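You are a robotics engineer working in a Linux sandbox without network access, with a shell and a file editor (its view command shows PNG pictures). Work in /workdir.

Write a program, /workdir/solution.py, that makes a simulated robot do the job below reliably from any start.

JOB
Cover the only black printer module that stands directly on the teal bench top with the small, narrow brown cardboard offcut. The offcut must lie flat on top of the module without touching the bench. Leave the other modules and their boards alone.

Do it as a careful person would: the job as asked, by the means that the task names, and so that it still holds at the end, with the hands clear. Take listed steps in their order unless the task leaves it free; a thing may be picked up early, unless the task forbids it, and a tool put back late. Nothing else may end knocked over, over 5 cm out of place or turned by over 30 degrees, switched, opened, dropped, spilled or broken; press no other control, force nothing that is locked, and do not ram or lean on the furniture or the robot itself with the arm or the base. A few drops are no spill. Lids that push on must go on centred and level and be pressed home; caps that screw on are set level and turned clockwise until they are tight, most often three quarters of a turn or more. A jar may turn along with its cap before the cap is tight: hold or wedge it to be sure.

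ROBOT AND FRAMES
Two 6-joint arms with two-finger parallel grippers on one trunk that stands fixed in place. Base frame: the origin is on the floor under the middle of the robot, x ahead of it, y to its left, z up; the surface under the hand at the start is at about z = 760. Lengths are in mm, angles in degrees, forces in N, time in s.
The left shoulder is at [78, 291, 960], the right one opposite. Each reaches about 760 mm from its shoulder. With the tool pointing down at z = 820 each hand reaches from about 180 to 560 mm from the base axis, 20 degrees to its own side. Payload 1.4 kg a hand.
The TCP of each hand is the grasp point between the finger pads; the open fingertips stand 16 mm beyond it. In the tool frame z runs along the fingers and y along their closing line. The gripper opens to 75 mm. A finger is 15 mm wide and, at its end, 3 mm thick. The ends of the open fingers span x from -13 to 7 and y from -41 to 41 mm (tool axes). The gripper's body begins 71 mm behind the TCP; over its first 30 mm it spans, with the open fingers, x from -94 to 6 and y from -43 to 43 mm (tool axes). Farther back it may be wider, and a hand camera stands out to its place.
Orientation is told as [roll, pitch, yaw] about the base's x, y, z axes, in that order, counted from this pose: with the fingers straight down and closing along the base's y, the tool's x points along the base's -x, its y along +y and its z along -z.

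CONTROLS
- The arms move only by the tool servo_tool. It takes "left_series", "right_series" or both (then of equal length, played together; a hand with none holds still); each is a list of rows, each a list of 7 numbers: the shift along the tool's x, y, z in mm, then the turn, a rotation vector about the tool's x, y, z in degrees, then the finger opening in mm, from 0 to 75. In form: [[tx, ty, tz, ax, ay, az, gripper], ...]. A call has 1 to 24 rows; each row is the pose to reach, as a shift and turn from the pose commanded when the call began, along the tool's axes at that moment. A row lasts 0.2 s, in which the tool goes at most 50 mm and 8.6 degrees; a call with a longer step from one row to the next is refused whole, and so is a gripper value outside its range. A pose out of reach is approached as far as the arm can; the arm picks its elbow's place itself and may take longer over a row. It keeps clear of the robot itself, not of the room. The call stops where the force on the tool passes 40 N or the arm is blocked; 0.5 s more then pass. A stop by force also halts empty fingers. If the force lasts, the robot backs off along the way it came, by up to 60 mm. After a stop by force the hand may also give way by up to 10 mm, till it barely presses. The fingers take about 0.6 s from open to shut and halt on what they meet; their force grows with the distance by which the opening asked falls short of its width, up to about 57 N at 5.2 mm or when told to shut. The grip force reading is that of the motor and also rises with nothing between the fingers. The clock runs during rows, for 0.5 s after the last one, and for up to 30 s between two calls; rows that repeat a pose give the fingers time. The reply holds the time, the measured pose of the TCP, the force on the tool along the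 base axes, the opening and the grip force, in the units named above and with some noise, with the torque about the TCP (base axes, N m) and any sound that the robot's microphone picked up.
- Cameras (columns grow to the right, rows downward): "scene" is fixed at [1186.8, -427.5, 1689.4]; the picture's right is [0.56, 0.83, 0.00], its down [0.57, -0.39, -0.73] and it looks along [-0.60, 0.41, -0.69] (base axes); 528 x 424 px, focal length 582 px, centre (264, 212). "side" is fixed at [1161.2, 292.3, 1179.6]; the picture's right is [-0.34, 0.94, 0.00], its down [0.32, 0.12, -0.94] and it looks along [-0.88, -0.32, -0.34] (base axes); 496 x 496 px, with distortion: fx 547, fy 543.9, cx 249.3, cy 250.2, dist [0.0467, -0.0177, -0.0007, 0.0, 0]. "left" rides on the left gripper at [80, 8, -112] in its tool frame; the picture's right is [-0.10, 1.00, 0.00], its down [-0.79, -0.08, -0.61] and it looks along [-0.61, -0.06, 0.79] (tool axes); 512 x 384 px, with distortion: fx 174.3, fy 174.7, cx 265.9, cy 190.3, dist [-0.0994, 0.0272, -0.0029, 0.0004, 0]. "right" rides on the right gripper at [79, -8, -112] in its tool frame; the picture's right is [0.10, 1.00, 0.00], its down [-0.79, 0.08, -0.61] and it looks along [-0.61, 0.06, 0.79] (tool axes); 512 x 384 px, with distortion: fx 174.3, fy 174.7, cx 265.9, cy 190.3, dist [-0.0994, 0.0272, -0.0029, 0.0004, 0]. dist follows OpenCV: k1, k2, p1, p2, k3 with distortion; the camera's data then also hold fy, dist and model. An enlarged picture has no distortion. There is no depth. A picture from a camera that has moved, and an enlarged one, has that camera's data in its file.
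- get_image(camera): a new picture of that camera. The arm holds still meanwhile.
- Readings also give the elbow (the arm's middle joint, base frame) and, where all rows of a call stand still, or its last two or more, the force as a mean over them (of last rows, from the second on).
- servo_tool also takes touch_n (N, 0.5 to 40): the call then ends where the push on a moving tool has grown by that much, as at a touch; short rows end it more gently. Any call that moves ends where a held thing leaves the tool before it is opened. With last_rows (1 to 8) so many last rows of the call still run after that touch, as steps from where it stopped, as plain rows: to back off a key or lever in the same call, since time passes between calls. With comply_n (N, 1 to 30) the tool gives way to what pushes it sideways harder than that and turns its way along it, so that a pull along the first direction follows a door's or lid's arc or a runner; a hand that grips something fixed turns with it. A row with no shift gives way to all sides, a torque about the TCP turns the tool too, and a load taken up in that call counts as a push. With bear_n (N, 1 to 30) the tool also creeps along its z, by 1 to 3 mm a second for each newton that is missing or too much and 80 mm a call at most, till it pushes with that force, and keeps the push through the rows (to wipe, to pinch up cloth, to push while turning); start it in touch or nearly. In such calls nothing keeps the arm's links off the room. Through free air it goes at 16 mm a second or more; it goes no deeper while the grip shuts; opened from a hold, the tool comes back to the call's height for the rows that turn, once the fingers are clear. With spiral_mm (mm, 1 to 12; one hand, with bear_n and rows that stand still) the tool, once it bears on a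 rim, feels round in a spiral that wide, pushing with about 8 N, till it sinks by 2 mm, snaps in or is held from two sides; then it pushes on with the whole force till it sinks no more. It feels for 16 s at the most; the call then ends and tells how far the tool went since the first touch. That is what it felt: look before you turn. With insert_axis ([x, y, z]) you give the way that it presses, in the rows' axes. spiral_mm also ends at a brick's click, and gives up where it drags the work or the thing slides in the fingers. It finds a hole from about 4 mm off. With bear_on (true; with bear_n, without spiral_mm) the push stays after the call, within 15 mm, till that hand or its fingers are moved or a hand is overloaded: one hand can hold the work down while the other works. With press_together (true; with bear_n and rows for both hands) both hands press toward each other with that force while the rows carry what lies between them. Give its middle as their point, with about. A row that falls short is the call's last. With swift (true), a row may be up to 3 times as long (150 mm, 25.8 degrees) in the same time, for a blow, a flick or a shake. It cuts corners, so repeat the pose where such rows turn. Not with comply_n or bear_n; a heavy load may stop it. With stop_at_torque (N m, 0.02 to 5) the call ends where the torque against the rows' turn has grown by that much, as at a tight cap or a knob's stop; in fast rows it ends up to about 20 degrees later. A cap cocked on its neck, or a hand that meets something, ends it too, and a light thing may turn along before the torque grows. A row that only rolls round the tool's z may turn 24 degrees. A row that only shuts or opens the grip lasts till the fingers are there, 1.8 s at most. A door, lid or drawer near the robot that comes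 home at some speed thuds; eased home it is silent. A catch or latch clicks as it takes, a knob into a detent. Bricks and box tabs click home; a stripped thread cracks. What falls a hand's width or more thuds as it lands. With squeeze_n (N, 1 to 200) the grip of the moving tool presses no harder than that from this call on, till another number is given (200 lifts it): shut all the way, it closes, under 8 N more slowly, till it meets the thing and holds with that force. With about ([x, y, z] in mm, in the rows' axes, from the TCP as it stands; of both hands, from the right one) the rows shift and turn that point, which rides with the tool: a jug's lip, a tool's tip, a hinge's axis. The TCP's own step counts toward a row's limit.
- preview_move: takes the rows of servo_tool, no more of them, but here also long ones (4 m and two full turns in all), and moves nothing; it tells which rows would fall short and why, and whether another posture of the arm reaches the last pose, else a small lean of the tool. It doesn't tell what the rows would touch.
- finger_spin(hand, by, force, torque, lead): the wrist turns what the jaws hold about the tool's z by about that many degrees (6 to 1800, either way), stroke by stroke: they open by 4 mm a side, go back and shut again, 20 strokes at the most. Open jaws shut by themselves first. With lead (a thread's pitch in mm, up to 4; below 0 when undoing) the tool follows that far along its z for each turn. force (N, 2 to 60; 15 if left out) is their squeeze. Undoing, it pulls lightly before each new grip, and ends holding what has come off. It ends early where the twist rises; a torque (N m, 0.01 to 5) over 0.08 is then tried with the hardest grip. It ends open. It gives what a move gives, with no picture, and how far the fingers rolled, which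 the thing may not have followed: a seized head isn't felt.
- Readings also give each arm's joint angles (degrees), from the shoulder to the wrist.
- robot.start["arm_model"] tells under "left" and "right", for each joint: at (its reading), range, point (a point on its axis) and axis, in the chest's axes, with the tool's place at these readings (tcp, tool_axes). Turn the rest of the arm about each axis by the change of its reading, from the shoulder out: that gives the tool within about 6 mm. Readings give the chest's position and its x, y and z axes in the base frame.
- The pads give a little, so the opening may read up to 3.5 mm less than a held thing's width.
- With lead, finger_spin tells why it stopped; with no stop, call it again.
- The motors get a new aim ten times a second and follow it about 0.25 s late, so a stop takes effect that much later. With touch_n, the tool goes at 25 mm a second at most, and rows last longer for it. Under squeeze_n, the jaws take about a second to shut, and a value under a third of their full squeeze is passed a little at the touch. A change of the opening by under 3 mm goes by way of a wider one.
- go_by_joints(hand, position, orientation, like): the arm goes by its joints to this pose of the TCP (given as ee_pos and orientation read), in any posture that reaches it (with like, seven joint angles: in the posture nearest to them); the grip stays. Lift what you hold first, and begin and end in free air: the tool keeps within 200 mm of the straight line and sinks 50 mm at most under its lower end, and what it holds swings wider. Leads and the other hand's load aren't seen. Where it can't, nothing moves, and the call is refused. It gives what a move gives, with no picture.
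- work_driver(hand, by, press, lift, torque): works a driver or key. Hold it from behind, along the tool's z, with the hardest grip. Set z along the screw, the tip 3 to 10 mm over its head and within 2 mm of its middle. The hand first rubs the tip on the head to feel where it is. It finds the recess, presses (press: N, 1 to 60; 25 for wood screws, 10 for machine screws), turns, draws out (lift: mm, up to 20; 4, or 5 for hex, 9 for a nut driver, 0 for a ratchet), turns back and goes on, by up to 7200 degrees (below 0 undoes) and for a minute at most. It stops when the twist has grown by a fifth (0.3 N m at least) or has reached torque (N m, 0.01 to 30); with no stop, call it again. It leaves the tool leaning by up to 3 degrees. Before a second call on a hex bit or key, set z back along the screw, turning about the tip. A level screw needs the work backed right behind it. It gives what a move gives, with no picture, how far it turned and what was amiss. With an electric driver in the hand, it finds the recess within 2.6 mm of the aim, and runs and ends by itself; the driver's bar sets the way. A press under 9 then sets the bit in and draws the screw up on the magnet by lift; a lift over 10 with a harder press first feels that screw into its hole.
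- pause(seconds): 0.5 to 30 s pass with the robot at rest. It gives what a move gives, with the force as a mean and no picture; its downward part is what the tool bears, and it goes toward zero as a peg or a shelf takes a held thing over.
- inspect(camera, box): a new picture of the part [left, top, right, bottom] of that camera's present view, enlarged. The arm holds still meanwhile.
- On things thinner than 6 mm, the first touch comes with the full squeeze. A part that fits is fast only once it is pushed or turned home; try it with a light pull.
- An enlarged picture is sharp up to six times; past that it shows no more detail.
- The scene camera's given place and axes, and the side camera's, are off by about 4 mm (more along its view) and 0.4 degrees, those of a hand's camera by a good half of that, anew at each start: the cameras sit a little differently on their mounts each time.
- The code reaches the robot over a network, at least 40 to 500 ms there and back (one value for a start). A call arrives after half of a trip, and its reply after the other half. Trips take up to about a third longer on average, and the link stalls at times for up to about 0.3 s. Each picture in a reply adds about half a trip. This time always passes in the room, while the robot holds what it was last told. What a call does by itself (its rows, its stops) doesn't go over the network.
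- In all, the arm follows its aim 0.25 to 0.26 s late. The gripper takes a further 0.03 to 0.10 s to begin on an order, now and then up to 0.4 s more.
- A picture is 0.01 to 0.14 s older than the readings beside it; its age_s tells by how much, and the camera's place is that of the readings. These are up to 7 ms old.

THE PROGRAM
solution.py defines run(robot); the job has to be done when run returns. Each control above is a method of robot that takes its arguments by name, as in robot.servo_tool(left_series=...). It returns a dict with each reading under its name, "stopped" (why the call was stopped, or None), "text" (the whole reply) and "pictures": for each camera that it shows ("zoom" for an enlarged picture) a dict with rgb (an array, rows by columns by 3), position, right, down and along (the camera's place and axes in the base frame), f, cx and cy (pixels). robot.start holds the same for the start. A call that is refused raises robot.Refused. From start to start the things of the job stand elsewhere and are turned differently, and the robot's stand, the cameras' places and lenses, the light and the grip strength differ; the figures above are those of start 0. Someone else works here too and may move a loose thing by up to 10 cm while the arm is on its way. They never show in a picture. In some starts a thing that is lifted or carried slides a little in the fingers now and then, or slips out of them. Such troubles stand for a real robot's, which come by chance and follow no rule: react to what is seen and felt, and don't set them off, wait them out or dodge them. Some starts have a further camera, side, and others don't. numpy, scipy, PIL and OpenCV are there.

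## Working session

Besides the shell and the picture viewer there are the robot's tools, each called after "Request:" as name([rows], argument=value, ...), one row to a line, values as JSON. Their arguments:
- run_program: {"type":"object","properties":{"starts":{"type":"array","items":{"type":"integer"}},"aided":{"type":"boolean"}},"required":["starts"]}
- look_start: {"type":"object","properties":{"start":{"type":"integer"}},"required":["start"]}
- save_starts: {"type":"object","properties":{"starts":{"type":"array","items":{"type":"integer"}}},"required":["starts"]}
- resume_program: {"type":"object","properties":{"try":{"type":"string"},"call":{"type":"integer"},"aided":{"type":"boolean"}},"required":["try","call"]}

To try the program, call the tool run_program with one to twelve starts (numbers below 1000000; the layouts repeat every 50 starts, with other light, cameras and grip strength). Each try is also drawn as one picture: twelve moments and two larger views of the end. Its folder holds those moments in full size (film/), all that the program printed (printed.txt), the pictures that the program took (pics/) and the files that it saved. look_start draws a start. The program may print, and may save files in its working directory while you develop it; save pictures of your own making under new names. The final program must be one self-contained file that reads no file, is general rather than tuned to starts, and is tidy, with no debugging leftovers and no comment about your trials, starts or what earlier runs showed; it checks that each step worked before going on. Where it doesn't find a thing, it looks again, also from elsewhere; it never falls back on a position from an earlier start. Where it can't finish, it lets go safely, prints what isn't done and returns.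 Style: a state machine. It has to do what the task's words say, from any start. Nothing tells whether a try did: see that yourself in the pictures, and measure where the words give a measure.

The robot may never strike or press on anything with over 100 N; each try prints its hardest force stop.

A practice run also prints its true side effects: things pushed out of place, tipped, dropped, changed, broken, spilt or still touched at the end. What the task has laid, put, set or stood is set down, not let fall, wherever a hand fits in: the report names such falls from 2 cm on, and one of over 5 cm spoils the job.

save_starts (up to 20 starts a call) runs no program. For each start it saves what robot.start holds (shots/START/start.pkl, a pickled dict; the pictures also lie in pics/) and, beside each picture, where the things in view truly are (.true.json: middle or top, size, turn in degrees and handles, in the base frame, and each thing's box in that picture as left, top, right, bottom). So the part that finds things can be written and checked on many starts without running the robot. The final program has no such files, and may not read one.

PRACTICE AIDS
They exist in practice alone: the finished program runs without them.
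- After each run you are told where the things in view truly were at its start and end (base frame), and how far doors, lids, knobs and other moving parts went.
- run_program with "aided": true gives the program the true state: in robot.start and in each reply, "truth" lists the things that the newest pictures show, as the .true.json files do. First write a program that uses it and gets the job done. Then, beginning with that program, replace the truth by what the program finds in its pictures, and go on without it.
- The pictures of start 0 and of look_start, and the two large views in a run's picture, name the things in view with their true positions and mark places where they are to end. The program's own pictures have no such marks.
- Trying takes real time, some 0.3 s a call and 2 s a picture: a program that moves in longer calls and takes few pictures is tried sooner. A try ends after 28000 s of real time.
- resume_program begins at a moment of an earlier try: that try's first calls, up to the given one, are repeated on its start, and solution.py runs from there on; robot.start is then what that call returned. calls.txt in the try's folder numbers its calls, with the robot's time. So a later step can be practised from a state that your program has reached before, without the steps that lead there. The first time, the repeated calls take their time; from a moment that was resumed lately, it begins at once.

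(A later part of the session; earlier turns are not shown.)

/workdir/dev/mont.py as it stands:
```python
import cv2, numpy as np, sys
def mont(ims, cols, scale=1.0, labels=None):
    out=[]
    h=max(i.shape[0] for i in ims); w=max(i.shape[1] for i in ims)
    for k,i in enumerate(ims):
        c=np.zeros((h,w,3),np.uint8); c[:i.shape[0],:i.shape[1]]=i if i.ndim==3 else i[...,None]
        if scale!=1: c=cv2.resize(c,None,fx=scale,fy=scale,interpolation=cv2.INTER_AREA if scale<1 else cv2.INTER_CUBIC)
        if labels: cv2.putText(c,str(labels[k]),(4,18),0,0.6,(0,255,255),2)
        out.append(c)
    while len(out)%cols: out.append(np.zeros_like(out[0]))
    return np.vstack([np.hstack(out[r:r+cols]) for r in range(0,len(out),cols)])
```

View /workdir/dev/m_scene.png

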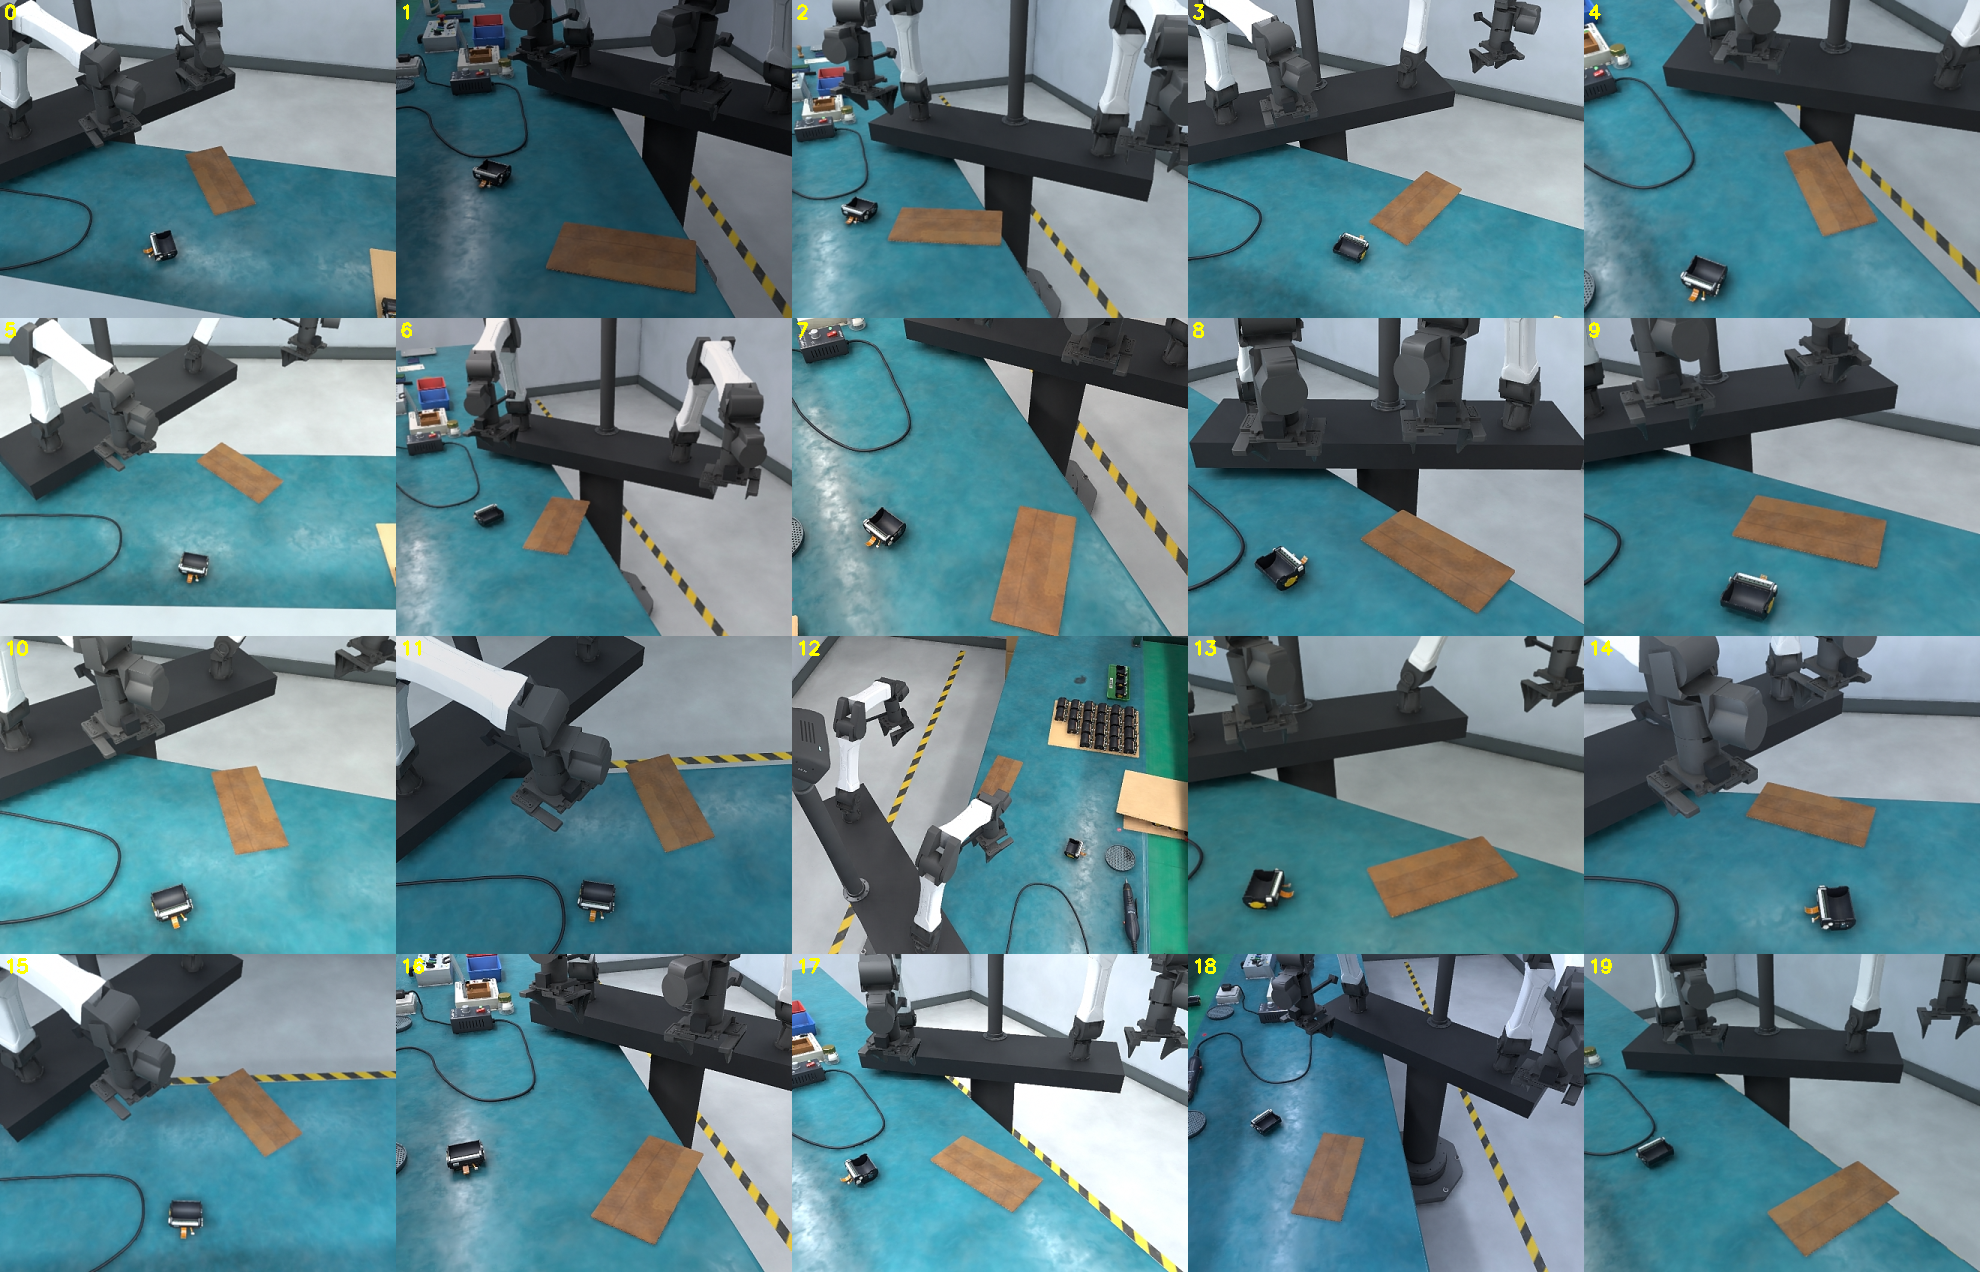

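View /workdir/dev/m_side.png

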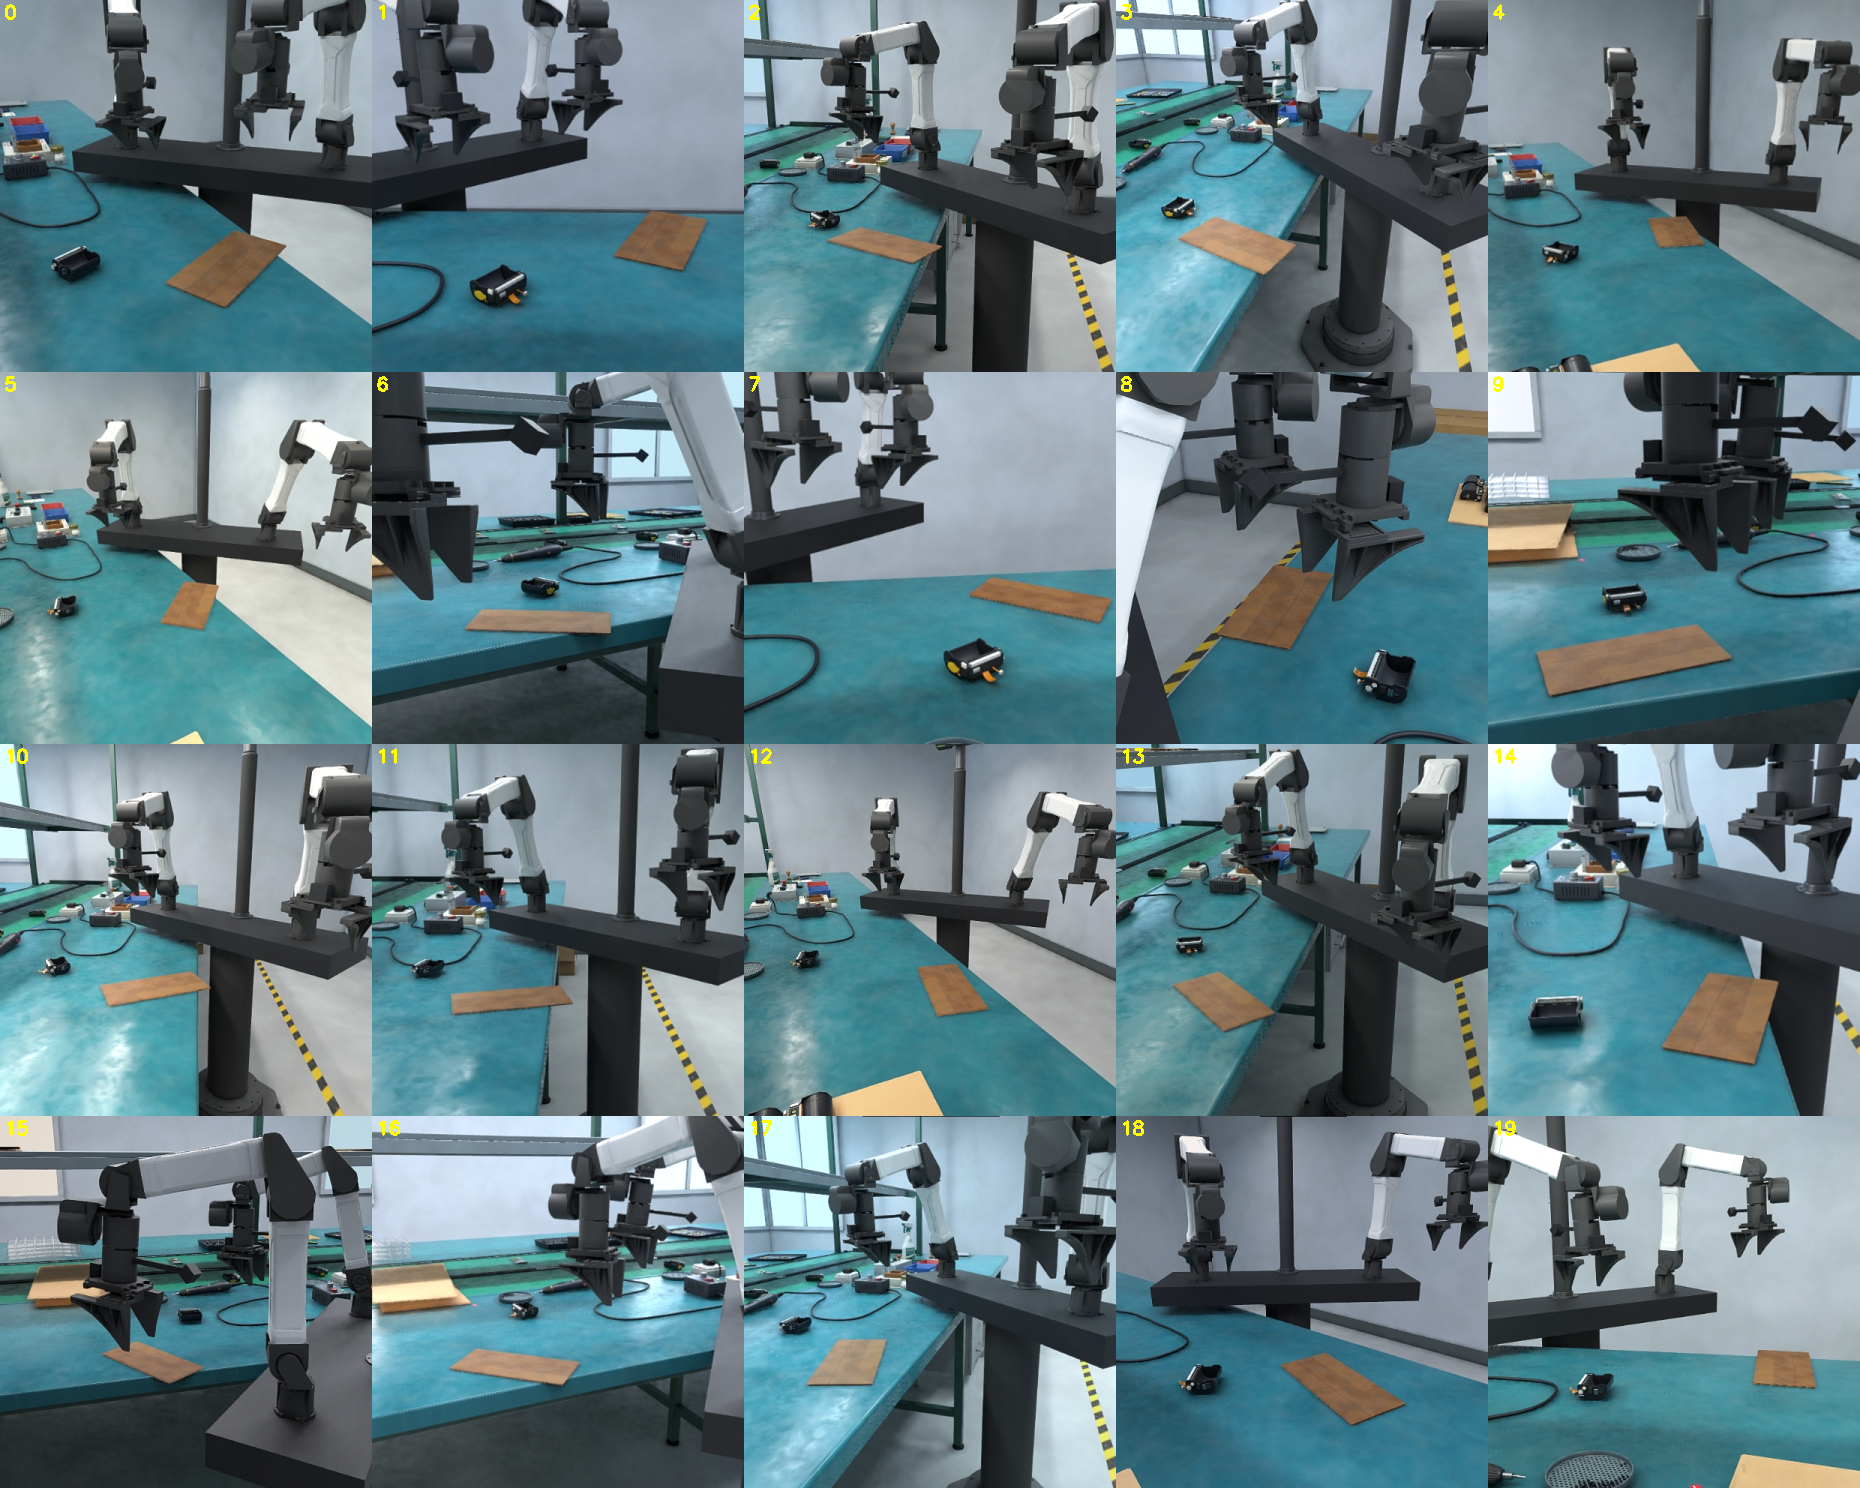

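```bash
cd /workdir/dev; cat > common.py <<'E'
import pickle, json, glob, numpy as np, cv2, os
from mont import mont
def load(i): return pickle.load(open(f'/workdir/shots/{i}/start.pkl','rb'))
def truth(i):
    th={}
    for f in glob.glob(f'/workdir/shots/{i}/pics/*.true.json'):
        for t in json.load(open(f))['things']: th[t['name']]=t
    return th
def project(p,P):
    d=np.asarray(P,float)-np.asarray(p['position'])
    z=d@np.asarray(p['along']); zz=np.maximum(z,1e-3)
    x=d@np.asarray(p['right'])/zz; y=d@np.asarray(p['down'])/zz
    ok=z>1
    if p.get('dist') is not None:
        k1,k2,p1,p2,k3=p['dist']; r2=x*x+y*y
        ok=ok&(r2<5)
        s=1+k1*r2+k2*r2**2+k3*r2**3
        x,y=x*s+2*p1*x*y+p2*(r2+2*x*x), y*s+p1*(r2+2*y*y)+2*p2*x*y
    u=p['cx']+p['f']*x; v=p['cy']+p.get('fy',p['f'])*y
    return np.stack([np.where(ok,u,-1e4),np.where(ok,v,-1e4)],-1)
def topview(p,z=760,res=2.0,X=(-100,1100),Y=(-700,800)):
    xs=np.arange(X[1],X[0],-res); ys=np.arange(Y[1],Y[0],-res)
    G=np.stack(np.broadcast_arrays(xs[:,None],ys[None,:],z),-1)
    uv=project(p,G).astype(np.float32)
    return cv2.remap(p['rgb'][...,::-1].copy(),uv[...,0]-0.5,uv[...,1]-0.5,cv2.INTER_LINEAR)
E
python3 -c "
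from common import *
ims=[]
for i in [0,2,7,12,18,8]:
    s=load(i)
    for c in ['scene','side','left']:
        t=topview(s['pictures'][c],res=3)
        for x in range(0,1100,200): cv2.line(t,(0,int((1100-x)/3)),(500,int((1100-x)/3)),(255,255,255) if x==0 else (120,120,120))
        for y in range(-600,800,200): cv2.line(t,(int((800-y)/3),0),(int((800-y)/3),400),(255,255,255) if y==0 else (120,120,120))
        ims.append(t)
cv2.imwrite('m.png',mont(ims[:12],3))
for i in range(30):
    s=load(i); print(i,s['left_ee_pos'],s['right_ee_pos'],s['chest position'],{c:(p['position'].round().tolist(),p['f'],p['rgb'].shape[:2]) for c,p in s['pictures'].items() if c in('scene','side')}, s['pictures']['left']['f'])
"
```

```text
0 [292.2, 160.0, 989.0] [311.2, -121.3, 949.2] [-0.1, -0.2, 960.0] {'scene': ([1187.0, -428.0, 1689.0], 582.5, (424, 528)), 'side': ([1161.0, 292.0, 1180.0], 547.0, (496, 496))} 174.3
1 [350.6, 183.2, 948.9] [353.3, -172.6, 948.4] [-0.1, 0.0, 960.1] {'scene': ([1120.0, 429.0, 1328.0], 564.4, (424, 528)), 'side': ([1086.0, -562.0, 1137.0], 607.3, (496, 496))} 174.3
2 [294.2, 407.6, 973.8] [301.7, -253.6, 988.6] [0.1, -0.0, 960.0] {'scene': ([998.0, 374.0, 1329.0], 485.7, (424, 528)), 'side': ([992.0, 991.0, 1184.0], 662.7, (496, 496))} 174.3
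3 [254.5, 471.6, 987.7] [302.3, -140.6, 971.4] [-0.2, -0.0, 959.9] {'scene': ([1263.0, -251.0, 1610.0], 582.5, (424, 528)), 'side': ([717.0, 805.0, 1222.0], 452.6, (496, 496))} 174.3
4 [273.1, 447.2, 1013.8] [309.0, -123.1, 999.6] [0.1, -0.0, 960.0] {'scene': ([1058.0, 103.0, 1516.0], 582.5, (424, 528)), 'side': ([1525.0, 498.0, 1173.0], 582.0, (496, 496))} 174.3
5 [350.4, 487.3, 949.5] [321.6, -228.0, 948.3] [-0.0, -0.1, 960.1] {'scene': ([1071.0, -655.0, 1782.0], 582.5, (424, 528)), 'side': ([1240.0, 327.0, 1251.0], 389.8, (496, 496))} 174.3
6 [355.9, 490.7, 949.8] [353.0, -174.4, 948.6] [-0.1, -0.1, 960.0] {'scene': ([1317.0, 549.0, 1514.0], 582.5, (424, 528)), 'side': ([122.0, 887.0, 1050.0], 662.7, (496, 496))} 174.3
7 [307.7, 130.9, 970.3] [296.5, -152.1, 1004.8] [-0.1, 0.1, 960.0] {'scene': ([1102.0, 198.0, 1554.0], 582.5, (424, 528)), 'side': ([1044.0, -674.0, 1115.0], 598.8, (496, 496))} 174.3
8 [326.1, 79.1, 948.5] [359.4, -163.2, 948.7] [0.1, -0.0, 960.0] {'scene': ([991.0, -13.0, 1317.0], 582.5, (424, 528)), 'side': ([123.0, -633.0, 1224.0], 662.7, (496, 496))} 174.3
9 [306.1, 136.0, 972.9] [359.7, -158.5, 948.6] [0.1, -0.0, 960.1] {'scene': ([1046.0, -191.0, 1297.0], 582.5, (424, 528)), 'side': ([102.0, 598.0, 1113.0], 662.7, (496, 496))} 174.3
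10 [336.1, 512.4, 950.5] [310.7, -119.4, 971.0] [0.1, -0.2, 960.0] {'scene': ([943.0, -299.0, 1519.0], 532.2, (424, 528)), 'side': ([952.0, 766.0, 1118.0], 446.8, (496, 496))} 174.3
11 [274.3, 445.9, 999.4] [360.7, -158.8, 949.0] [-0.1, 0.0, 959.9] {'scene': ([709.0, -394.0, 1576.0], 520.2, (424, 528)), 'side': ([1144.0, 956.0, 1152.0], 659.4, (496, 496))} 174.3
12 [333.4, 521.6, 950.6] [359.7, -157.5, 948.6] [-0.1, -0.0, 960.1] {'scene': ([-40.0, -809.0, 2209.0], 582.5, (424, 528)), 'side': ([1380.0, 451.0, 1165.0], 399.9, (496, 496))} 174.3
13 [327.1, 526.2, 949.6] [313.8, -110.5, 949.0] [0.0, 0.0, 960.0] {'scene': ([1112.0, -121.0, 1349.0], 573.0, (424, 528)), 'side': ([987.0, 1120.0, 1302.0], 662.7, (496, 496))} 174.3
14 [295.6, 160.7, 988.2] [362.8, -156.9, 948.8] [-0.0, -0.1, 960.0] {'scene': ([828.0, -370.0, 1370.0], 546.1, (424, 528)), 'side': ([911.0, 542.0, 1131.0], 662.7, (496, 496))} 174.3
15 [290.9, 419.8, 998.7] [335.2, -207.9, 948.7] [0.1, 0.1, 960.1] {'scene': ([778.0, -446.0, 1590.0], 489.5, (424, 528)), 'side': ([-148.0, 1052.0, 1290.0], 662.7, (496, 496))} 174.3
16 [354.6, 178.0, 949.3] [355.2, -170.9, 952.2] [0.0, 0.1, 959.9] {'scene': ([1155.0, 375.0, 1384.0], 582.5, (424, 528)), 'side': ([141.0, 1087.0, 1194.0], 662.7, (496, 496))} 174.3
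17 [278.3, 439.0, 986.8] [351.4, -181.2, 948.3] [-0.1, -0.1, 959.9] {'scene': ([1142.0, 207.0, 1379.0], 466.6, (424, 528)), 'side': ([755.0, 845.0, 1077.0], 494.4, (496, 496))} 174.3
18 [275.3, 449.3, 995.2] [344.6, -193.7, 948.8] [-0.0, 0.0, 959.9] {'scene': ([937.0, 510.0, 1505.0], 443.8, (424, 528)), 'side': ([1282.0, -16.0, 1131.0], 474.7, (496, 496))} 174.3
19 [255.2, 473.5, 994.5] [312.4, -109.4, 948.6] [-0.0, -0.0, 960.0] {'scene': ([1146.0, 192.0, 1354.0], 485.0, (424, 528)), 'side': ([1360.0, -596.0, 1103.0], 662.7, (496, 496))} 174.3
20 [260.8, 460.7, 968.8] [314.8, -111.0, 988.4] [0.0, -0.1, 959.9] {'scene': ([1050.0, -147.0, 1425.0], 582.5, (424, 528)), 'side': ([1439.0, 598.0, 1275.0], 618.7, (496, 496))} 174.3
21 [259.1, 463.5, 1017.0] [306.9, -128.0, 984.6] [-0.1, 0.1, 959.9] {'scene': ([1027.0, 422.0, 1336.0], 463.5, (424, 528)), 'side': ([1826.0, 460.0, 1451.0], 662.7, (496, 496))} 174.3
22 [316.2, 98.4, 948.5] [309.1, -247.6, 948.1] [0.0, 0.0, 960.1] {'scene': ([980.0, 74.0, 1495.0], 582.5, (424, 528)), 'side': ([1472.0, -577.0, 1126.0], 662.7, (496, 496))} 174.3
23 [304.4, 139.1, 1004.4] [305.5, -127.9, 992.4] [-0.2, 0.1, 960.0] {'scene': ([900.0, -169.0, 1475.0], 544.1, (424, 528)), 'side': ([158.0, -634.0, 1111.0], 574.5, (496, 496))} 174.3
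24 [330.4, 524.7, 950.1] [295.2, -149.9, 1012.5] [0.1, -0.1, 959.9] {'scene': ([711.0, 550.0, 1591.0], 416.4, (424, 528)), 'side': ([411.0, -777.0, 1050.0], 662.7, (496, 496))} 174.3
25 [294.1, 414.5, 1005.3] [304.9, -249.9, 948.3] [0.2, 0.1, 960.2] {'scene': ([1090.0, 49.0, 1449.0], 469.3, (424, 528)), 'side': ([1717.0, 837.0, 1346.0], 662.7, (496, 496))} 174.3
26 [267.5, 455.9, 971.4] [364.4, -151.9, 948.7] [0.0, 0.0, 960.2] {'scene': ([950.0, -259.0, 1555.0], 517.5, (424, 528)), 'side': ([1553.0, -417.0, 1096.0], 662.7, (496, 496))} 174.3
27 [324.1, 525.1, 949.9] [294.1, -156.5, 1000.0] [-0.1, -0.2, 960.0] {'scene': ([1014.0, 538.0, 1383.0], 449.3, (424, 528)), 'side': ([1726.0, 816.0, 1556.0], 662.7, (496, 496))} 174.3
28 [253.1, 474.0, 989.9] [267.5, -66.3, 999.3] [0.0, 0.2, 960.0] {'scene': ([672.0, 726.0, 1449.0], 454.4, (424, 528)), 'side': ([1227.0, 127.0, 1164.0], 503.7, (496, 496))} 174.3
29 [352.1, 179.7, 949.1] [324.8, -80.1, 948.6] [0.1, -0.2, 960.0] {'scene': ([888.0, 106.0, 1510.0], 540.6, (424, 528)), 'side': ([849.0, 672.0, 1048.0], 662.7, (496, 496))} 174.3
```

View /workdir/dev/m.png

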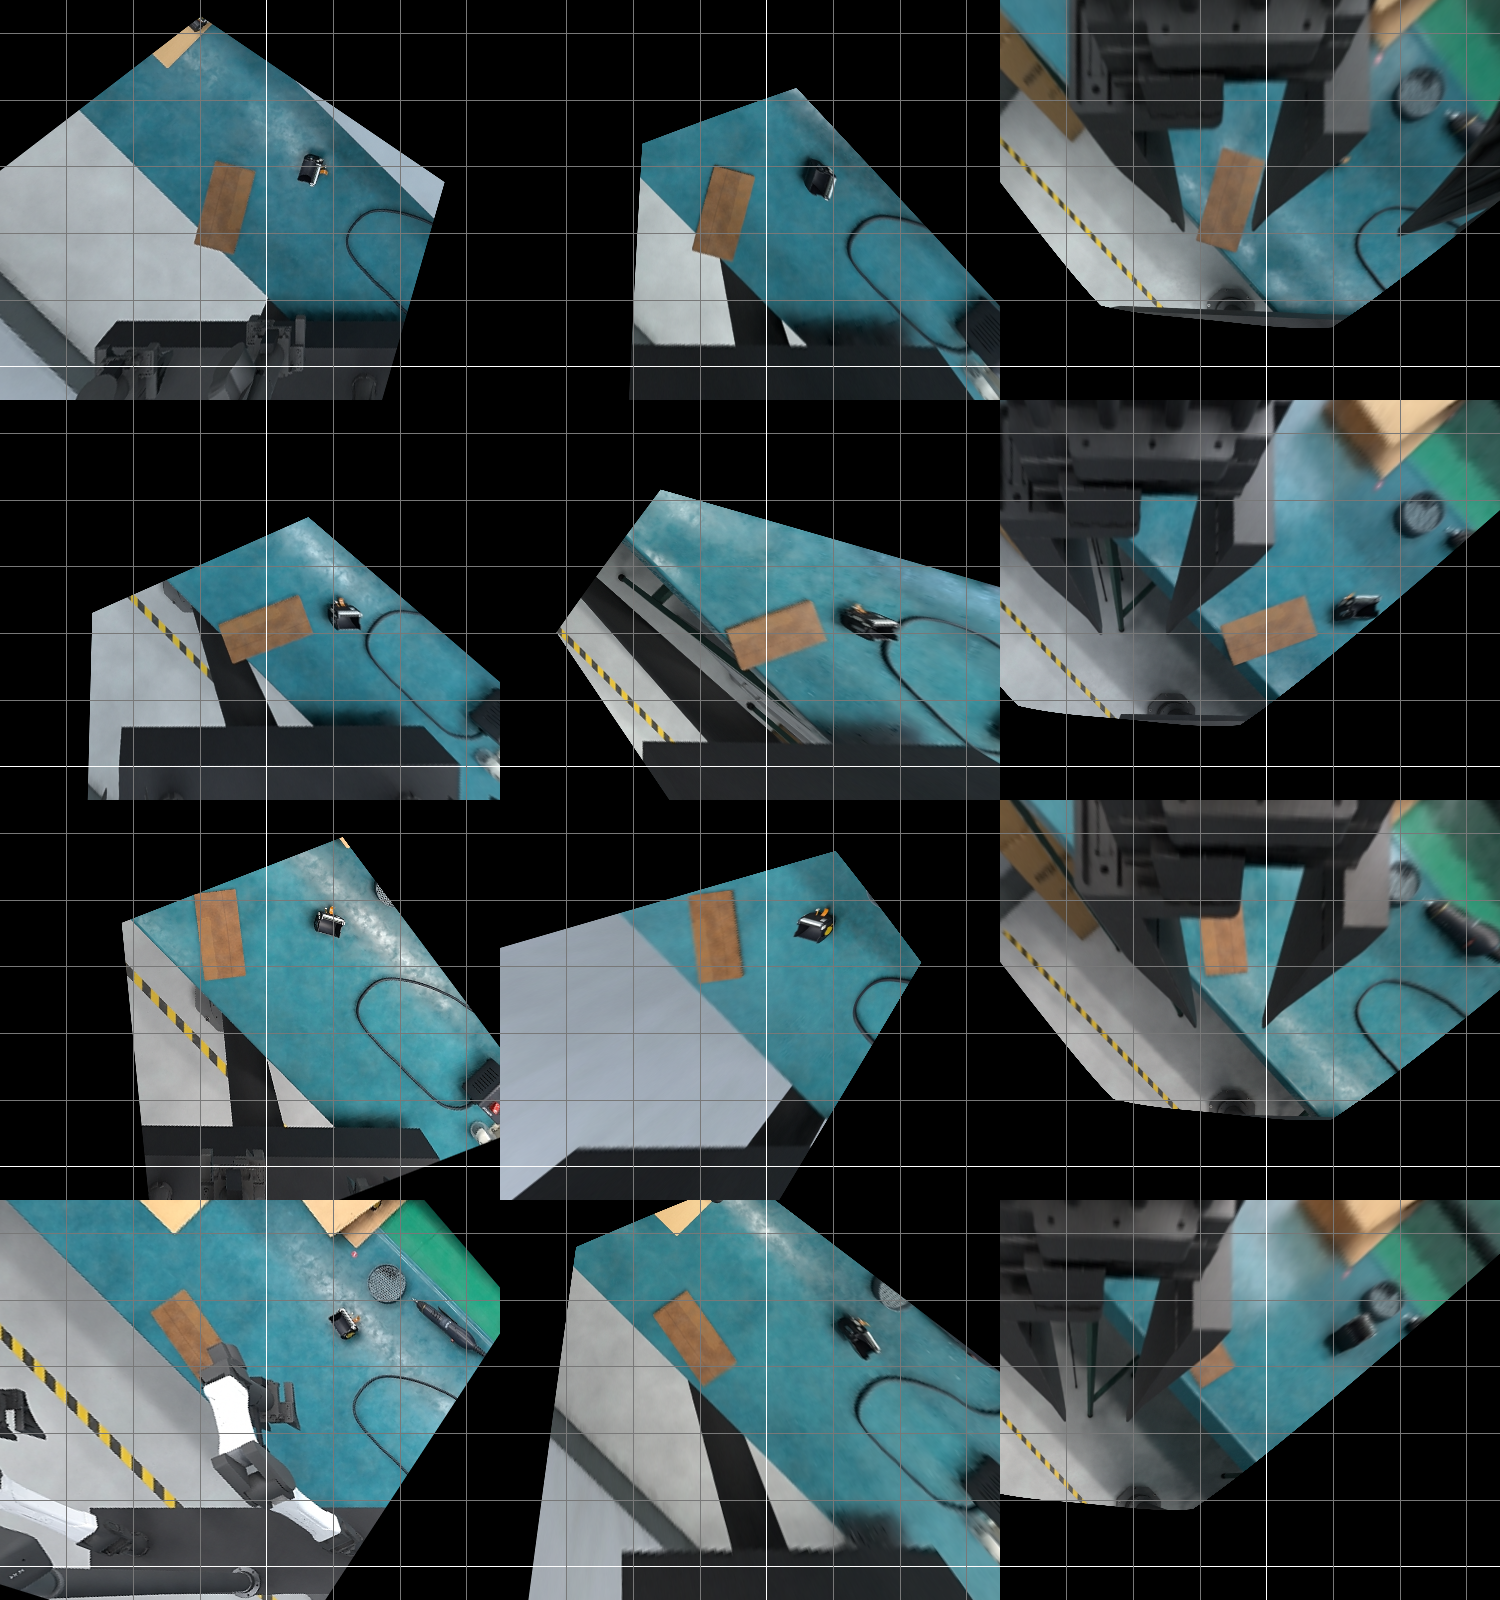

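```bash
cd /workdir/dev; cat > kin.py <<'E'
import numpy as np
from scipy.spatial.transform import Rotation as Rot
def fk(m,q,points=False):
    R=np.eye(3); t=np.zeros(3); pts=[]
    for i in range(7):
        a=np.array(m['axis'][i]); p=np.array(m['point'][i])
        pts.append((R@p+t,R@a))
        if np.linalg.norm(a)<.5: continue
        Ri=Rot.from_rotvec(a/np.linalg.norm(a)*np.radians(q[i]-m['at'][i])).as_matrix()
        t=t+R@(p-Ri@p); R=R@Ri
    P=R@np.array(m['tcp'])+t; T=R@np.array(m['tool_axes']).T
    return (P,T,pts) if points else (P,T)
E
python3 -c "
from common import *
from kin import *
np.set_printoptions(precision=3,suppress=True)
for i in [0,5]:
  s=load(i)
  for h in ['left','right']:
    m=s['arm_model'][h]
    P,T,pts=fk(m,[0,0,0,90,0,90,0],True); print(h,P,T.T.tolist()); 
    for p,a in pts: print('  ',p,a)
for i in range(30):
    t=truth(i); m=np.array(t['printer module']['centre'][:2]); c=np.array(t['cardboard offcut']['centre'][:2])
    print(i,m,'L',round(np.hypot(*(m-[60,300]))),'R',round(np.hypot(*(m-[60,-300]))),'card',c,round(np.hypot(*(c-[60,300]))),round(np.hypot(*(c-[60,-300]))),t['cardboard offcut']['yaw']%180,t['cardboard offcut']['size'],t['cardboard offcut']['foot_top_z'])
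"
```

```text
left [565.266 300.046 279.929] [[-0.0001390013038243045, 0.00015955466623604041, -1.0000001026104677], [-0.00018126588678730478, 0.9999769349790535, 0.00016325616554706761], [0.9999769029164634, 0.00018140938650125033, -0.00014395913381377287]]
   [ 60.  300.  -40.9] [ 0.  0. -1.]
   [ 79.99  300.026   0.   ] [-0.  1.  0.]
   [ 79.99  300.026   0.   ] [0. 0. 0.]
   [ 80.018 300.033 264.009] [-0.  1. -0.]
   [325.046 299.969 323.964] [-0.  1. -0.]
   [399.061 299.978 363.455] [ 0. -0.  1.]
   [434.35  299.974 323.909] [-1. -0.  0.]
right [ 565.333 -299.977  280.053] [[0.00014962163501422155, 4.080395019715419e-06, -1.000022088554406], [-6.035639212123339e-05, 1.0000039281705106, -8.086017129714978e-07], [1.0000260990405092, 6.504790490820654e-05, 0.0002387605315415713]]
   [  60.  -300.   -40.9] [0. 0. 1.]
   [  79.962 -299.964    0.   ] [-0.  1.  0.]
   [  79.962 -299.964    0.   ] [0. 0. 0.]
   [  79.977 -299.982  263.966] [-0.  1.  0.]
   [ 324.99  -299.948  324.055] [-0.  1. -0.]
   [ 399.006 -299.961  363.558] [ 0.  0. -1.]
   [ 434.301 -299.964  324.101] [1. 0. 0.]
left [565.29  300.043 280.011] [[0.00013568602686025937, 9.83354017052054e-05, -1.000009930910414], [-2.8192308262328783e-05, 1.0000094637090096, 4.120209784614817e-05], [1.000008167967491, 1.7984807456353742e-05, 0.0001835070812901136]]
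   [ 60.  300.  -40.9] [ 0.  0. -1.]
   [ 80.008 299.996   0.   ] [-0.  1.  0.]
   [ 80.008 299.996   0.   ] [0. 0. 0.]
   [ 79.963 299.949 263.936] [-0.  1.  0.]
   [324.995 300.019 323.961] [-0.  1.  0.]
   [398.97  300.003 363.506] [-0. -0.  1.]
   [434.203 300.078 323.98 ] [-1. -0. -0.]
right [ 565.27  -299.941  280.004] [[2.3396355499028934e-05, 8.890369690505611e-05, -1.0000000607743695], [-9.588872070332196e-05, 1.0000192561543821, 9.014315992334131e-05], [1.0000192349044872, 9.582644236887702e-05, 2.5265323315260343e-05]]
   [  60.  -300.   -40.9] [0. 0. 1.]
   [  80.012 -300.023   -0.   ] [-0.  1.  0.]
   [  80.012 -300.023   -0.   ] [0. 0. 0.]
   [  79.969 -299.969  264.046] [-0.  1. -0.]
   [ 324.975 -299.902  323.959] [-0.  1. -0.]
   [ 398.937 -299.954  363.455] [ 0.  0. -1.]
   [ 434.275 -299.958  324.027] [1. 0. 0.]
0 [ 593. -142.] L 692 R 556 card [470. 135.] 442 598 165.0 [260.0, 125.0, 3.0] [760.0, 763.0]
1 [ 581. -198.] L 721 R 531 card [620. 172.] 574 732 110.0 [260.0, 125.0, 3.0] [760.0, 763.0]
2 [ 472. -221.] L 664 R 420 card [409.   1.] 460 461 110.0 [260.0, 125.0, 3.0] [760.0, 763.0]
3 [601. -75.] L 658 R 586 card [520. 134.] 489 632 119.0 [260.0, 125.0, 3.0] [760.0, 763.0]
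4 [ 692. -133.] L 766 R 654 card [387.  54.] 409 482 31.0 [260.0, 125.0, 3.0] [760.0, 763.0]
5 [ 637. -253.] L 799 R 579 card [476. 105.] 459 581 3.0 [260.0, 125.0, 3.0] [760.0, 763.0]
6 [ 480. -162.] L 624 R 442 card [416.  40.] 441 492 11.0 [260.0, 125.0, 3.0] [760.0, 763.0]
7 [ 749. -178.] L 839 R 700 card [696. 142.] 655 775 8.0 [260.0, 125.0, 3.0] [760.0, 763.0]
8 [ 450. -179.] L 618 R 408 card [405.  82.] 408 515 48.0 [260.0, 125.0, 3.0] [760.0, 763.0]
9 [605. -83.] L 666 R 587 card [486.  62.] 488 559 52.0 [260.0, 125.0, 3.0] [760.0, 763.0]
10 [ 606. -165.] L 717 R 562 card [460. 120.] 439 580 160.0 [260.0, 125.0, 3.0] [760.0, 763.0]
11 [ 536. -202.] L 692 R 486 card [494. 110.] 474 597 150.0 [260.0, 125.0, 3.0] [760.0, 763.0]
12 [ 725. -255.] L 866 R 667 card [692. 214.] 638 815 35.0 [260.0, 125.0, 3.0] [760.0, 763.0]
13 [ 548. -148.] L 662 R 511 card [593. 165.] 550 707 93.0 [260.0, 125.0, 3.0] [760.0, 763.0]
14 [578. -51.] L 626 R 575 card [376. 107.] 370 515 28.0 [260.0, 125.0, 3.0] [760.0, 763.0]
15 [ 590. -287.] L 791 R 530 card [513.  55.] 515 576 166.0 [260.0, 125.0, 3.0] [760.0, 763.0]
16 [ 717. -179.] L 813 R 668 card [576. 168.] 533 697 1.0 [260.0, 125.0, 3.0] [760.0, 763.0]
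17 [ 614. -213.] L 755 R 561 card [534.  81.] 522 608 62.0 [260.0, 125.0, 3.0] [760.0, 763.0]
18 [ 624. -191.] L 748 R 574 card [630.  87.] 608 689 27.0 [260.0, 125.0, 3.0] [760.0, 763.0]
19 [ 521. -194.] L 676 R 473 card [620. 241.] 563 779 133.0 [260.0, 125.0, 3.0] [760.0, 763.0]
20 [ 534. -187.] L 680 R 487 card [526. 181.] 481 670 63.0 [260.0, 125.0, 3.0] [760.0, 763.0]
21 [ 564. -118.] L 655 R 536 card [496. 126.] 469 610 135.0 [260.0, 125.0, 3.0] [760.0, 763.0]
22 [ 631. -208.] L 764 R 578 card [525.  11.] 547 559 66.0 [260.0, 125.0, 3.0] [760.0, 763.0]
23 [ 567. -128.] L 664 R 535 card [455.  99.] 443 561 37.0 [260.0, 125.0, 3.0] [760.0, 763.0]
24 [ 464. -225.] L 662 R 411 card [524. 224.] 470 700 56.0 [260.0, 125.0, 3.0] [760.0, 763.0]
25 [ 542. -275.] L 750 R 483 card [448.  63.] 455 531 155.0 [260.0, 125.0, 3.0] [760.0, 763.0]
26 [ 645. -203.] L 772 R 593 card [548. 166.] 506 675 156.0 [260.0, 125.0, 3.0] [760.0, 763.0]
27 [ 602. -141.] L 699 R 565 card [528. 139.] 495 642 90.0 [260.0, 125.0, 3.0] [760.0, 763.0]
28 [716. -39.] L 738 R 706 card [493. 107.] 474 594 96.0 [260.0, 125.0, 3.0] [760.0, 763.0]
29 [623.  32.] L 624 R 654 card [424. 135.] 400 567 68.0 [260.0, 125.0, 3.0] [760.0, 763.0]
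```

```bash
cd /workdir/dev; cat > base.py <<'E'
import numpy as np, cv2, pickle
from scipy.spatial.transform import Rotation as Rot
np.set_printoptions(precision=1,suppress=True,linewidth=200)
R_DOWN=np.diag([-1.,1.,-1.])
R_ZERO=np.array([[0,0,1.],[0,1,0],[-1,0,0]])
def rot(ax,deg): return Rot.from_euler(ax,deg,degrees=True).as_matrix()
def rotvec(R): return Rot.from_matrix(R).as_rotvec(degrees=True)
def from_rpy(o): return Rot.from_euler('xyz',o,degrees=True).as_matrix()@R_DOWN
def to_rpy(R): return Rot.from_matrix(R@R_DOWN.T).as_euler('xyz',degrees=True)
def tool(heading,pitch,roll): return rot('z',heading)@rot('y',pitch)@rot('x',roll)@R_ZERO
LF=np.hypot(245,60); AF=np.degrees(np.arctan2(60,245))
LO=np.array([-148,-88,2,-88,2,-118]); HI=np.array([173,118,175,88,178,118])
def ik(hand,P,R):
    s=1 if hand=='left' else -1
    W=np.asarray(P,float)-44*R[:,0]-166.3*R[:,2]-[60,300*s,960]
    a=np.degrees(np.arctan2(W[1],W[0]))
    M=rot('z',-a)@R@R_ZERO.T
    al,psi,rho=Rot.from_matrix(M).as_euler('YZX',degrees=True)
    r=np.hypot(W[0],W[1])-20-74*np.cos(np.radians(al)); z=W[2]+74*np.sin(np.radians(al))
    d=np.hypot(r,z); c=(d*d-264**2-LF**2)/(2*264*LF)
    if abs(c)>1: return None
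    b=np.arccos(c)
    q2=np.degrees(np.arctan2(r,z)-np.arctan2(LF*np.sin(b),264+LF*np.cos(b)))
    q3=np.degrees(b)+AF
    return np.array([-s*a,q2,q3,al-q2-q3+90,90+s*psi,-s*rho])
def fk(hand,q):
    s=1 if hand=='left' else -1
    A=rot('z',-s*q[0]); B=A@rot('y',q[1]); C=B@rot('y',q[2]-90); D=C@rot('y',q[3])
    R=D@rot('z',s*(q[4]-90))@rot('x',-s*q[5])@R_ZERO
    return np.array([60,300*s,960])+A@[20,0,0]+B@[0,0,264]+C@[245,0,60]+D@[74,0,0]+44*R[:,0]+166.3*R[:,2],R
class Arm:
    def __init__(s,robot,hand):
        s.robot=robot; s.hand=hand; s.take(robot.start); s.grip=75.
    def take(s,r):
        h=s.hand; s.r=r
        s.P=np.array(r[h+'_ee_pos']); s.R=from_rpy(r[h+'_orientation']); s.F=np.array(r[h+'_ft_force'])
        s.q=np.delete(np.array(r[h+'_joint angles']),2); s.opening=r[h+'_opening']
    def show(s,tag=''):
        print(tag,s.hand,'t',s.r['clock'],'P',s.P,'ypr',Rot.from_matrix(s.R@R_ZERO.T).as_euler('ZYX',degrees=True),'F',s.F,'q',s.q,'op',s.opening,s.r[s.hand+'_grasp_force'],'stop',s.r['stopped'])
    def rows(s,rows,**kw):
        r=s.robot.servo_tool(**{s.hand+'_series':[[float(x) for x in row] for row in rows]},**kw); s.take(r); return r
    def shift(s,dP,dR=np.eye(3),grip=None,step=30,turn=7,hold=0,**kw):
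        if grip is not None: s.grip=grip
        t=s.R.T@np.asarray(dP,float); w=rotvec(s.R.T@dR@s.R)
        n=int(min(24-hold,max(1,np.ceil(np.linalg.norm(t)/step),np.ceil(np.linalg.norm(w)/turn))))
        return s.rows([[*(t*k/n),*(w*k/n),s.grip] for k in list(range(1,n+1))+[n]*hold],**kw)
    def to(s,P,R=None,**kw):
        return s.shift(np.asarray(P)-s.P,np.eye(3) if R is None else R@s.R.T,**kw)
    def joints(s,P,R):
        q=ik(s.hand,P,R); print('ik',q)
        r=s.robot.go_by_joints(hand=s.hand,position=[float(x) for x in P],orientation=[float(x) for x in to_rpy(R)],like=[float(x) for x in np.insert(q,2,0)]); s.take(r); return r
def project(p,P):
    d=np.asarray(P,float)-np.asarray(p['position'])
    z=d@np.asarray(p['along']); zz=np.maximum(z,1e-3)
    x=d@np.asarray(p['right'])/zz; y=d@np.asarray(p['down'])/zz
    if p.get('dist') is not None:
        k1,k2,p1,p2,k3=p['dist']; r2=x*x+y*y
        s=1+k1*r2+k2*r2**2+k3*r2**3
        x,y=x*s+2*p1*x*y+p2*(r2+2*x*x), y*s+p1*(r2+2*y*y)+2*p2*x*y
    return np.stack([p['cx']+p['f']*x,p['cy']+p.get('fy',p['f'])*y],-1)
def zoom(robot,cam,P,rad,pic=None):
    p=pic or robot.start['pictures'][cam]
    u,v=project(p,P); r=p['f']*rad/np.linalg.norm(np.asarray(P)-p['position'])
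    h,w=p['rgb'].shape[:2]
    z=robot.inspect(camera=cam,box=[int(max(0,u-r)),int(max(0,v-r)),int(min(w,u+r)),int(min(h,v+r))])
    return z
def thing(r,name):
    t=r['truth']
    for x in (t if isinstance(t,list) else t['things']):
        if x['name']==name: return x
E
cat > e1.py <<'E'
def run(robot):
    print(robot.start['truth'])
    L=Arm(robot,'left'); Rr=Arm(robot,'right')
    print(ik('left',L.P,L.R),L.q,ik('right',Rr.P,Rr.R),Rr.q)
    m=np.array(thing(robot.start,'printer module')['centre'])
    z=zoom(robot,'scene',m,80); print(z['text']); print({k:(v.shape if k=='rgb' else v) for k,v in z['pictures']['zoom'].items()}, z.keys())
    zoom(robot,'side',m,80)
    r=Rr.to(m+[-50,0,120],tool(0,75,0)); print(r['text']); print(r['pictures'].keys()); Rr.show()
    r=Rr.to(m+[-50,0,120],tool(0,75,0)); Rr.show()
    p=robot.get_image(camera='right')['pictures']['right']
    zoom(robot,'right',m,80,p)
    Rr.to([300,-300,1000],tool(0,90,0)); Rr.show()
    r=L.joints([560,200,860],tool(-20,0,90)); print(r['text']); L.show()
    for k in range(2):
        L.to([560,200,860],tool(-20,0,90)); L.show()
    zoom(robot,'scene',[450,230,860],200)
    zoom(robot,'side',[450,230,860],200)
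    robot.get_image(camera='left')
    r=L.joints([560,200,860],tool(-20,0,-90)); L.show()
    L.to([560,200,860],tool(-20,0,-90),grip=0,hold=4); L.show()
    zoom(robot,'scene',[450,230,860],200)
    zoom(robot,'side',[450,230,860],200)
    r=robot.get_image(camera='left'); print(r['truth'])
E
cat base.py e1.py > ../solution.py
```

```text
(no output)
```

Request:
run_program(starts=[0], aided=true)

```text
start 0: the program crashed; ended at 7 s after 8 calls; force stops 0; side effects: none; picture: runs/003_start0/film.png
truly, at the start (base frame, mm): cardboard offcut middle [470.0, 135.0, 761.0], turned -15.0 degrees; printer module middle [593.0, -142.0, 776.0], turned 162.0 degrees; screwdriver cord middle [332.0, -456.0, 766.0]
truly, at the end (base frame, mm): cardboard offcut middle [470.0, 135.0, 761.0], turned -15.0 degrees; printer module middle [593.0, -142.0, 776.0], turned 162.0 degrees; screwdriver cord middle [332.0, -456.0, 766.0]; supply switch middle [148.0, -584.0, 819.0], turned to 11.0 degrees (shut -11.0, open 11.0); screwdriver speed dial middle [171.0, -624.0, 824.0], turned to 50.0 degrees (shut -50.0, open 50.0); small module board middle [590.0, -152.0, 761.0], turned 162.0 degrees; screwdriver power supply middle [163.0, -615.0, 787.0], turned -135.0 degrees; electric screwdriver middle [599.0, -527.0, 779.0], turned -39.0 degrees
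truly, parts that move: start lever turns from 0 (shut) to 5 (open) degrees: -0 at the start, -0 to -0 on the way, -0 at the end; supply switch turns from -11 (shut) to 11 (open) degrees: 11 at the start, 11 to 11 on the way, 11 at the end; screwdriver speed dial turns from -50 (shut) to 50 (open) degrees: 50 at the start, 50 to 50 on the way, 50 at the end
4 26.5] [26.5  7.9 94.1 77.7 89.4 26.5] [31.  15.6 93.8 69.9 89.5 31. ] [31.  15.5 93.8 69.9 89.5 31. ]
5.11 times; it has an f, cx and cy of its own
{'position': array([1186.8, -427.5, 1689.4]), 'right': array([0.6, 0.8, 0. ]), 'down': array([ 0.6, -0.4, -0.7]), 'along': array([-0.6,  0.4, -0.7]), 'f': 2975.5, 'cx': 532.2, 'cy': -362.7, 'age_s': 0.018, 'rgb': (424, 528, 3)} dict_keys(['stopped', 'text', '5.11 times; it has an f, cx and cy of its own', 'truth', 'pictures'])
clock: 2.6
left_ee_pos: [292.3, 160.1, 989.0]
left_orientation: [-0.7, 0.0, 0.1]
left_ft_force: [0.0, 0.1, 0.2]
left_wrist_torque: [0.02, 0.0, 0.04]
left_opening: 74.9
left_grasp_force: 0.1
left_joint angles: [26.5, 7.9, 0.0, 94.1, 77.7, 89.3, 26.5]
left_elbow: [109.0, 273.0, 1221.8]
right_ee_pos: [541.5, -139.2, 897.7]
right_orientation: [0.2, -15.3, 0.0]
right_ft_force: [-9.3, -2.2, -2.5]
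right_wrist_torque: [0.07, -0.06, -0.04]
right_opening: 75.0
right_grasp_force: 0.0
right_joint angles: [18.4, 55.4, 0.0, 41.2, 68.8, 94.5, 17.8]
right_elbow: [284.1, -223.5, 1110.9]
right joints allow a turn about the tool's z of: [100.0, -140.0]
chest position: [-0.1, -0.2, 960.0]
chest axes: [[1.0, 0.0, 0.0], [0.0, 1.0, 0.0], [0.0, 0.0, 1.0]]
dict_keys([])
 right t 2.6 P [ 541.5 -139.2  897.7] ypr [ 0.8 74.7  0.7] F [-9.3 -2.2 -2.5] q [18.4 55.4 41.2 68.8 94.5 17.8] op 75.0 0.0 stop None
 right t 3.5 P [ 544.7 -142.8  899.9] ypr [ 0.7 74.5  0.7] F [-7.9 -2.5 -1.7] q [18.  55.9 39.8 69.5 94.5 17.4] op 75.0 0.0 stop None
 right t 6.7 P [ 302.5 -300.4  997.3] ypr [-151.5   88.7 -151.4] F [6.3 1.  2.1] q [ 0.3  4.2 96.5 80.4 90.6  0.3] op 75.0 0.0 stop None
ik [ 14.4  55.2 132.1 -97.3  84.4 -90. ]
Traceback (most recent call last):
  File "solution.py", line 83, in run
    r=L.joints([560,200,860],tool(-20,0,90)); print(r['text']); L.show()
  File "solution.py", line 51, in joints
    r=s.robot.go_by_joints(hand=s.hand,position=[float(x) for x in P],orientation=[float(x) for x in to_rpy(R)],like=[float(x) for x in np.insert(q,2,0)]); s.take(r); return r
Refused: it found no way there; nothing moved
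```

```bash
cd /workdir/dev; sed -i 's/\[560,200,860\]/[660,200,860]/g; s/\[450,230,860\]/[540,230,860]/g' e1.py; cat base.py e1.py > ../solution.py
```

```text
(no output)
```

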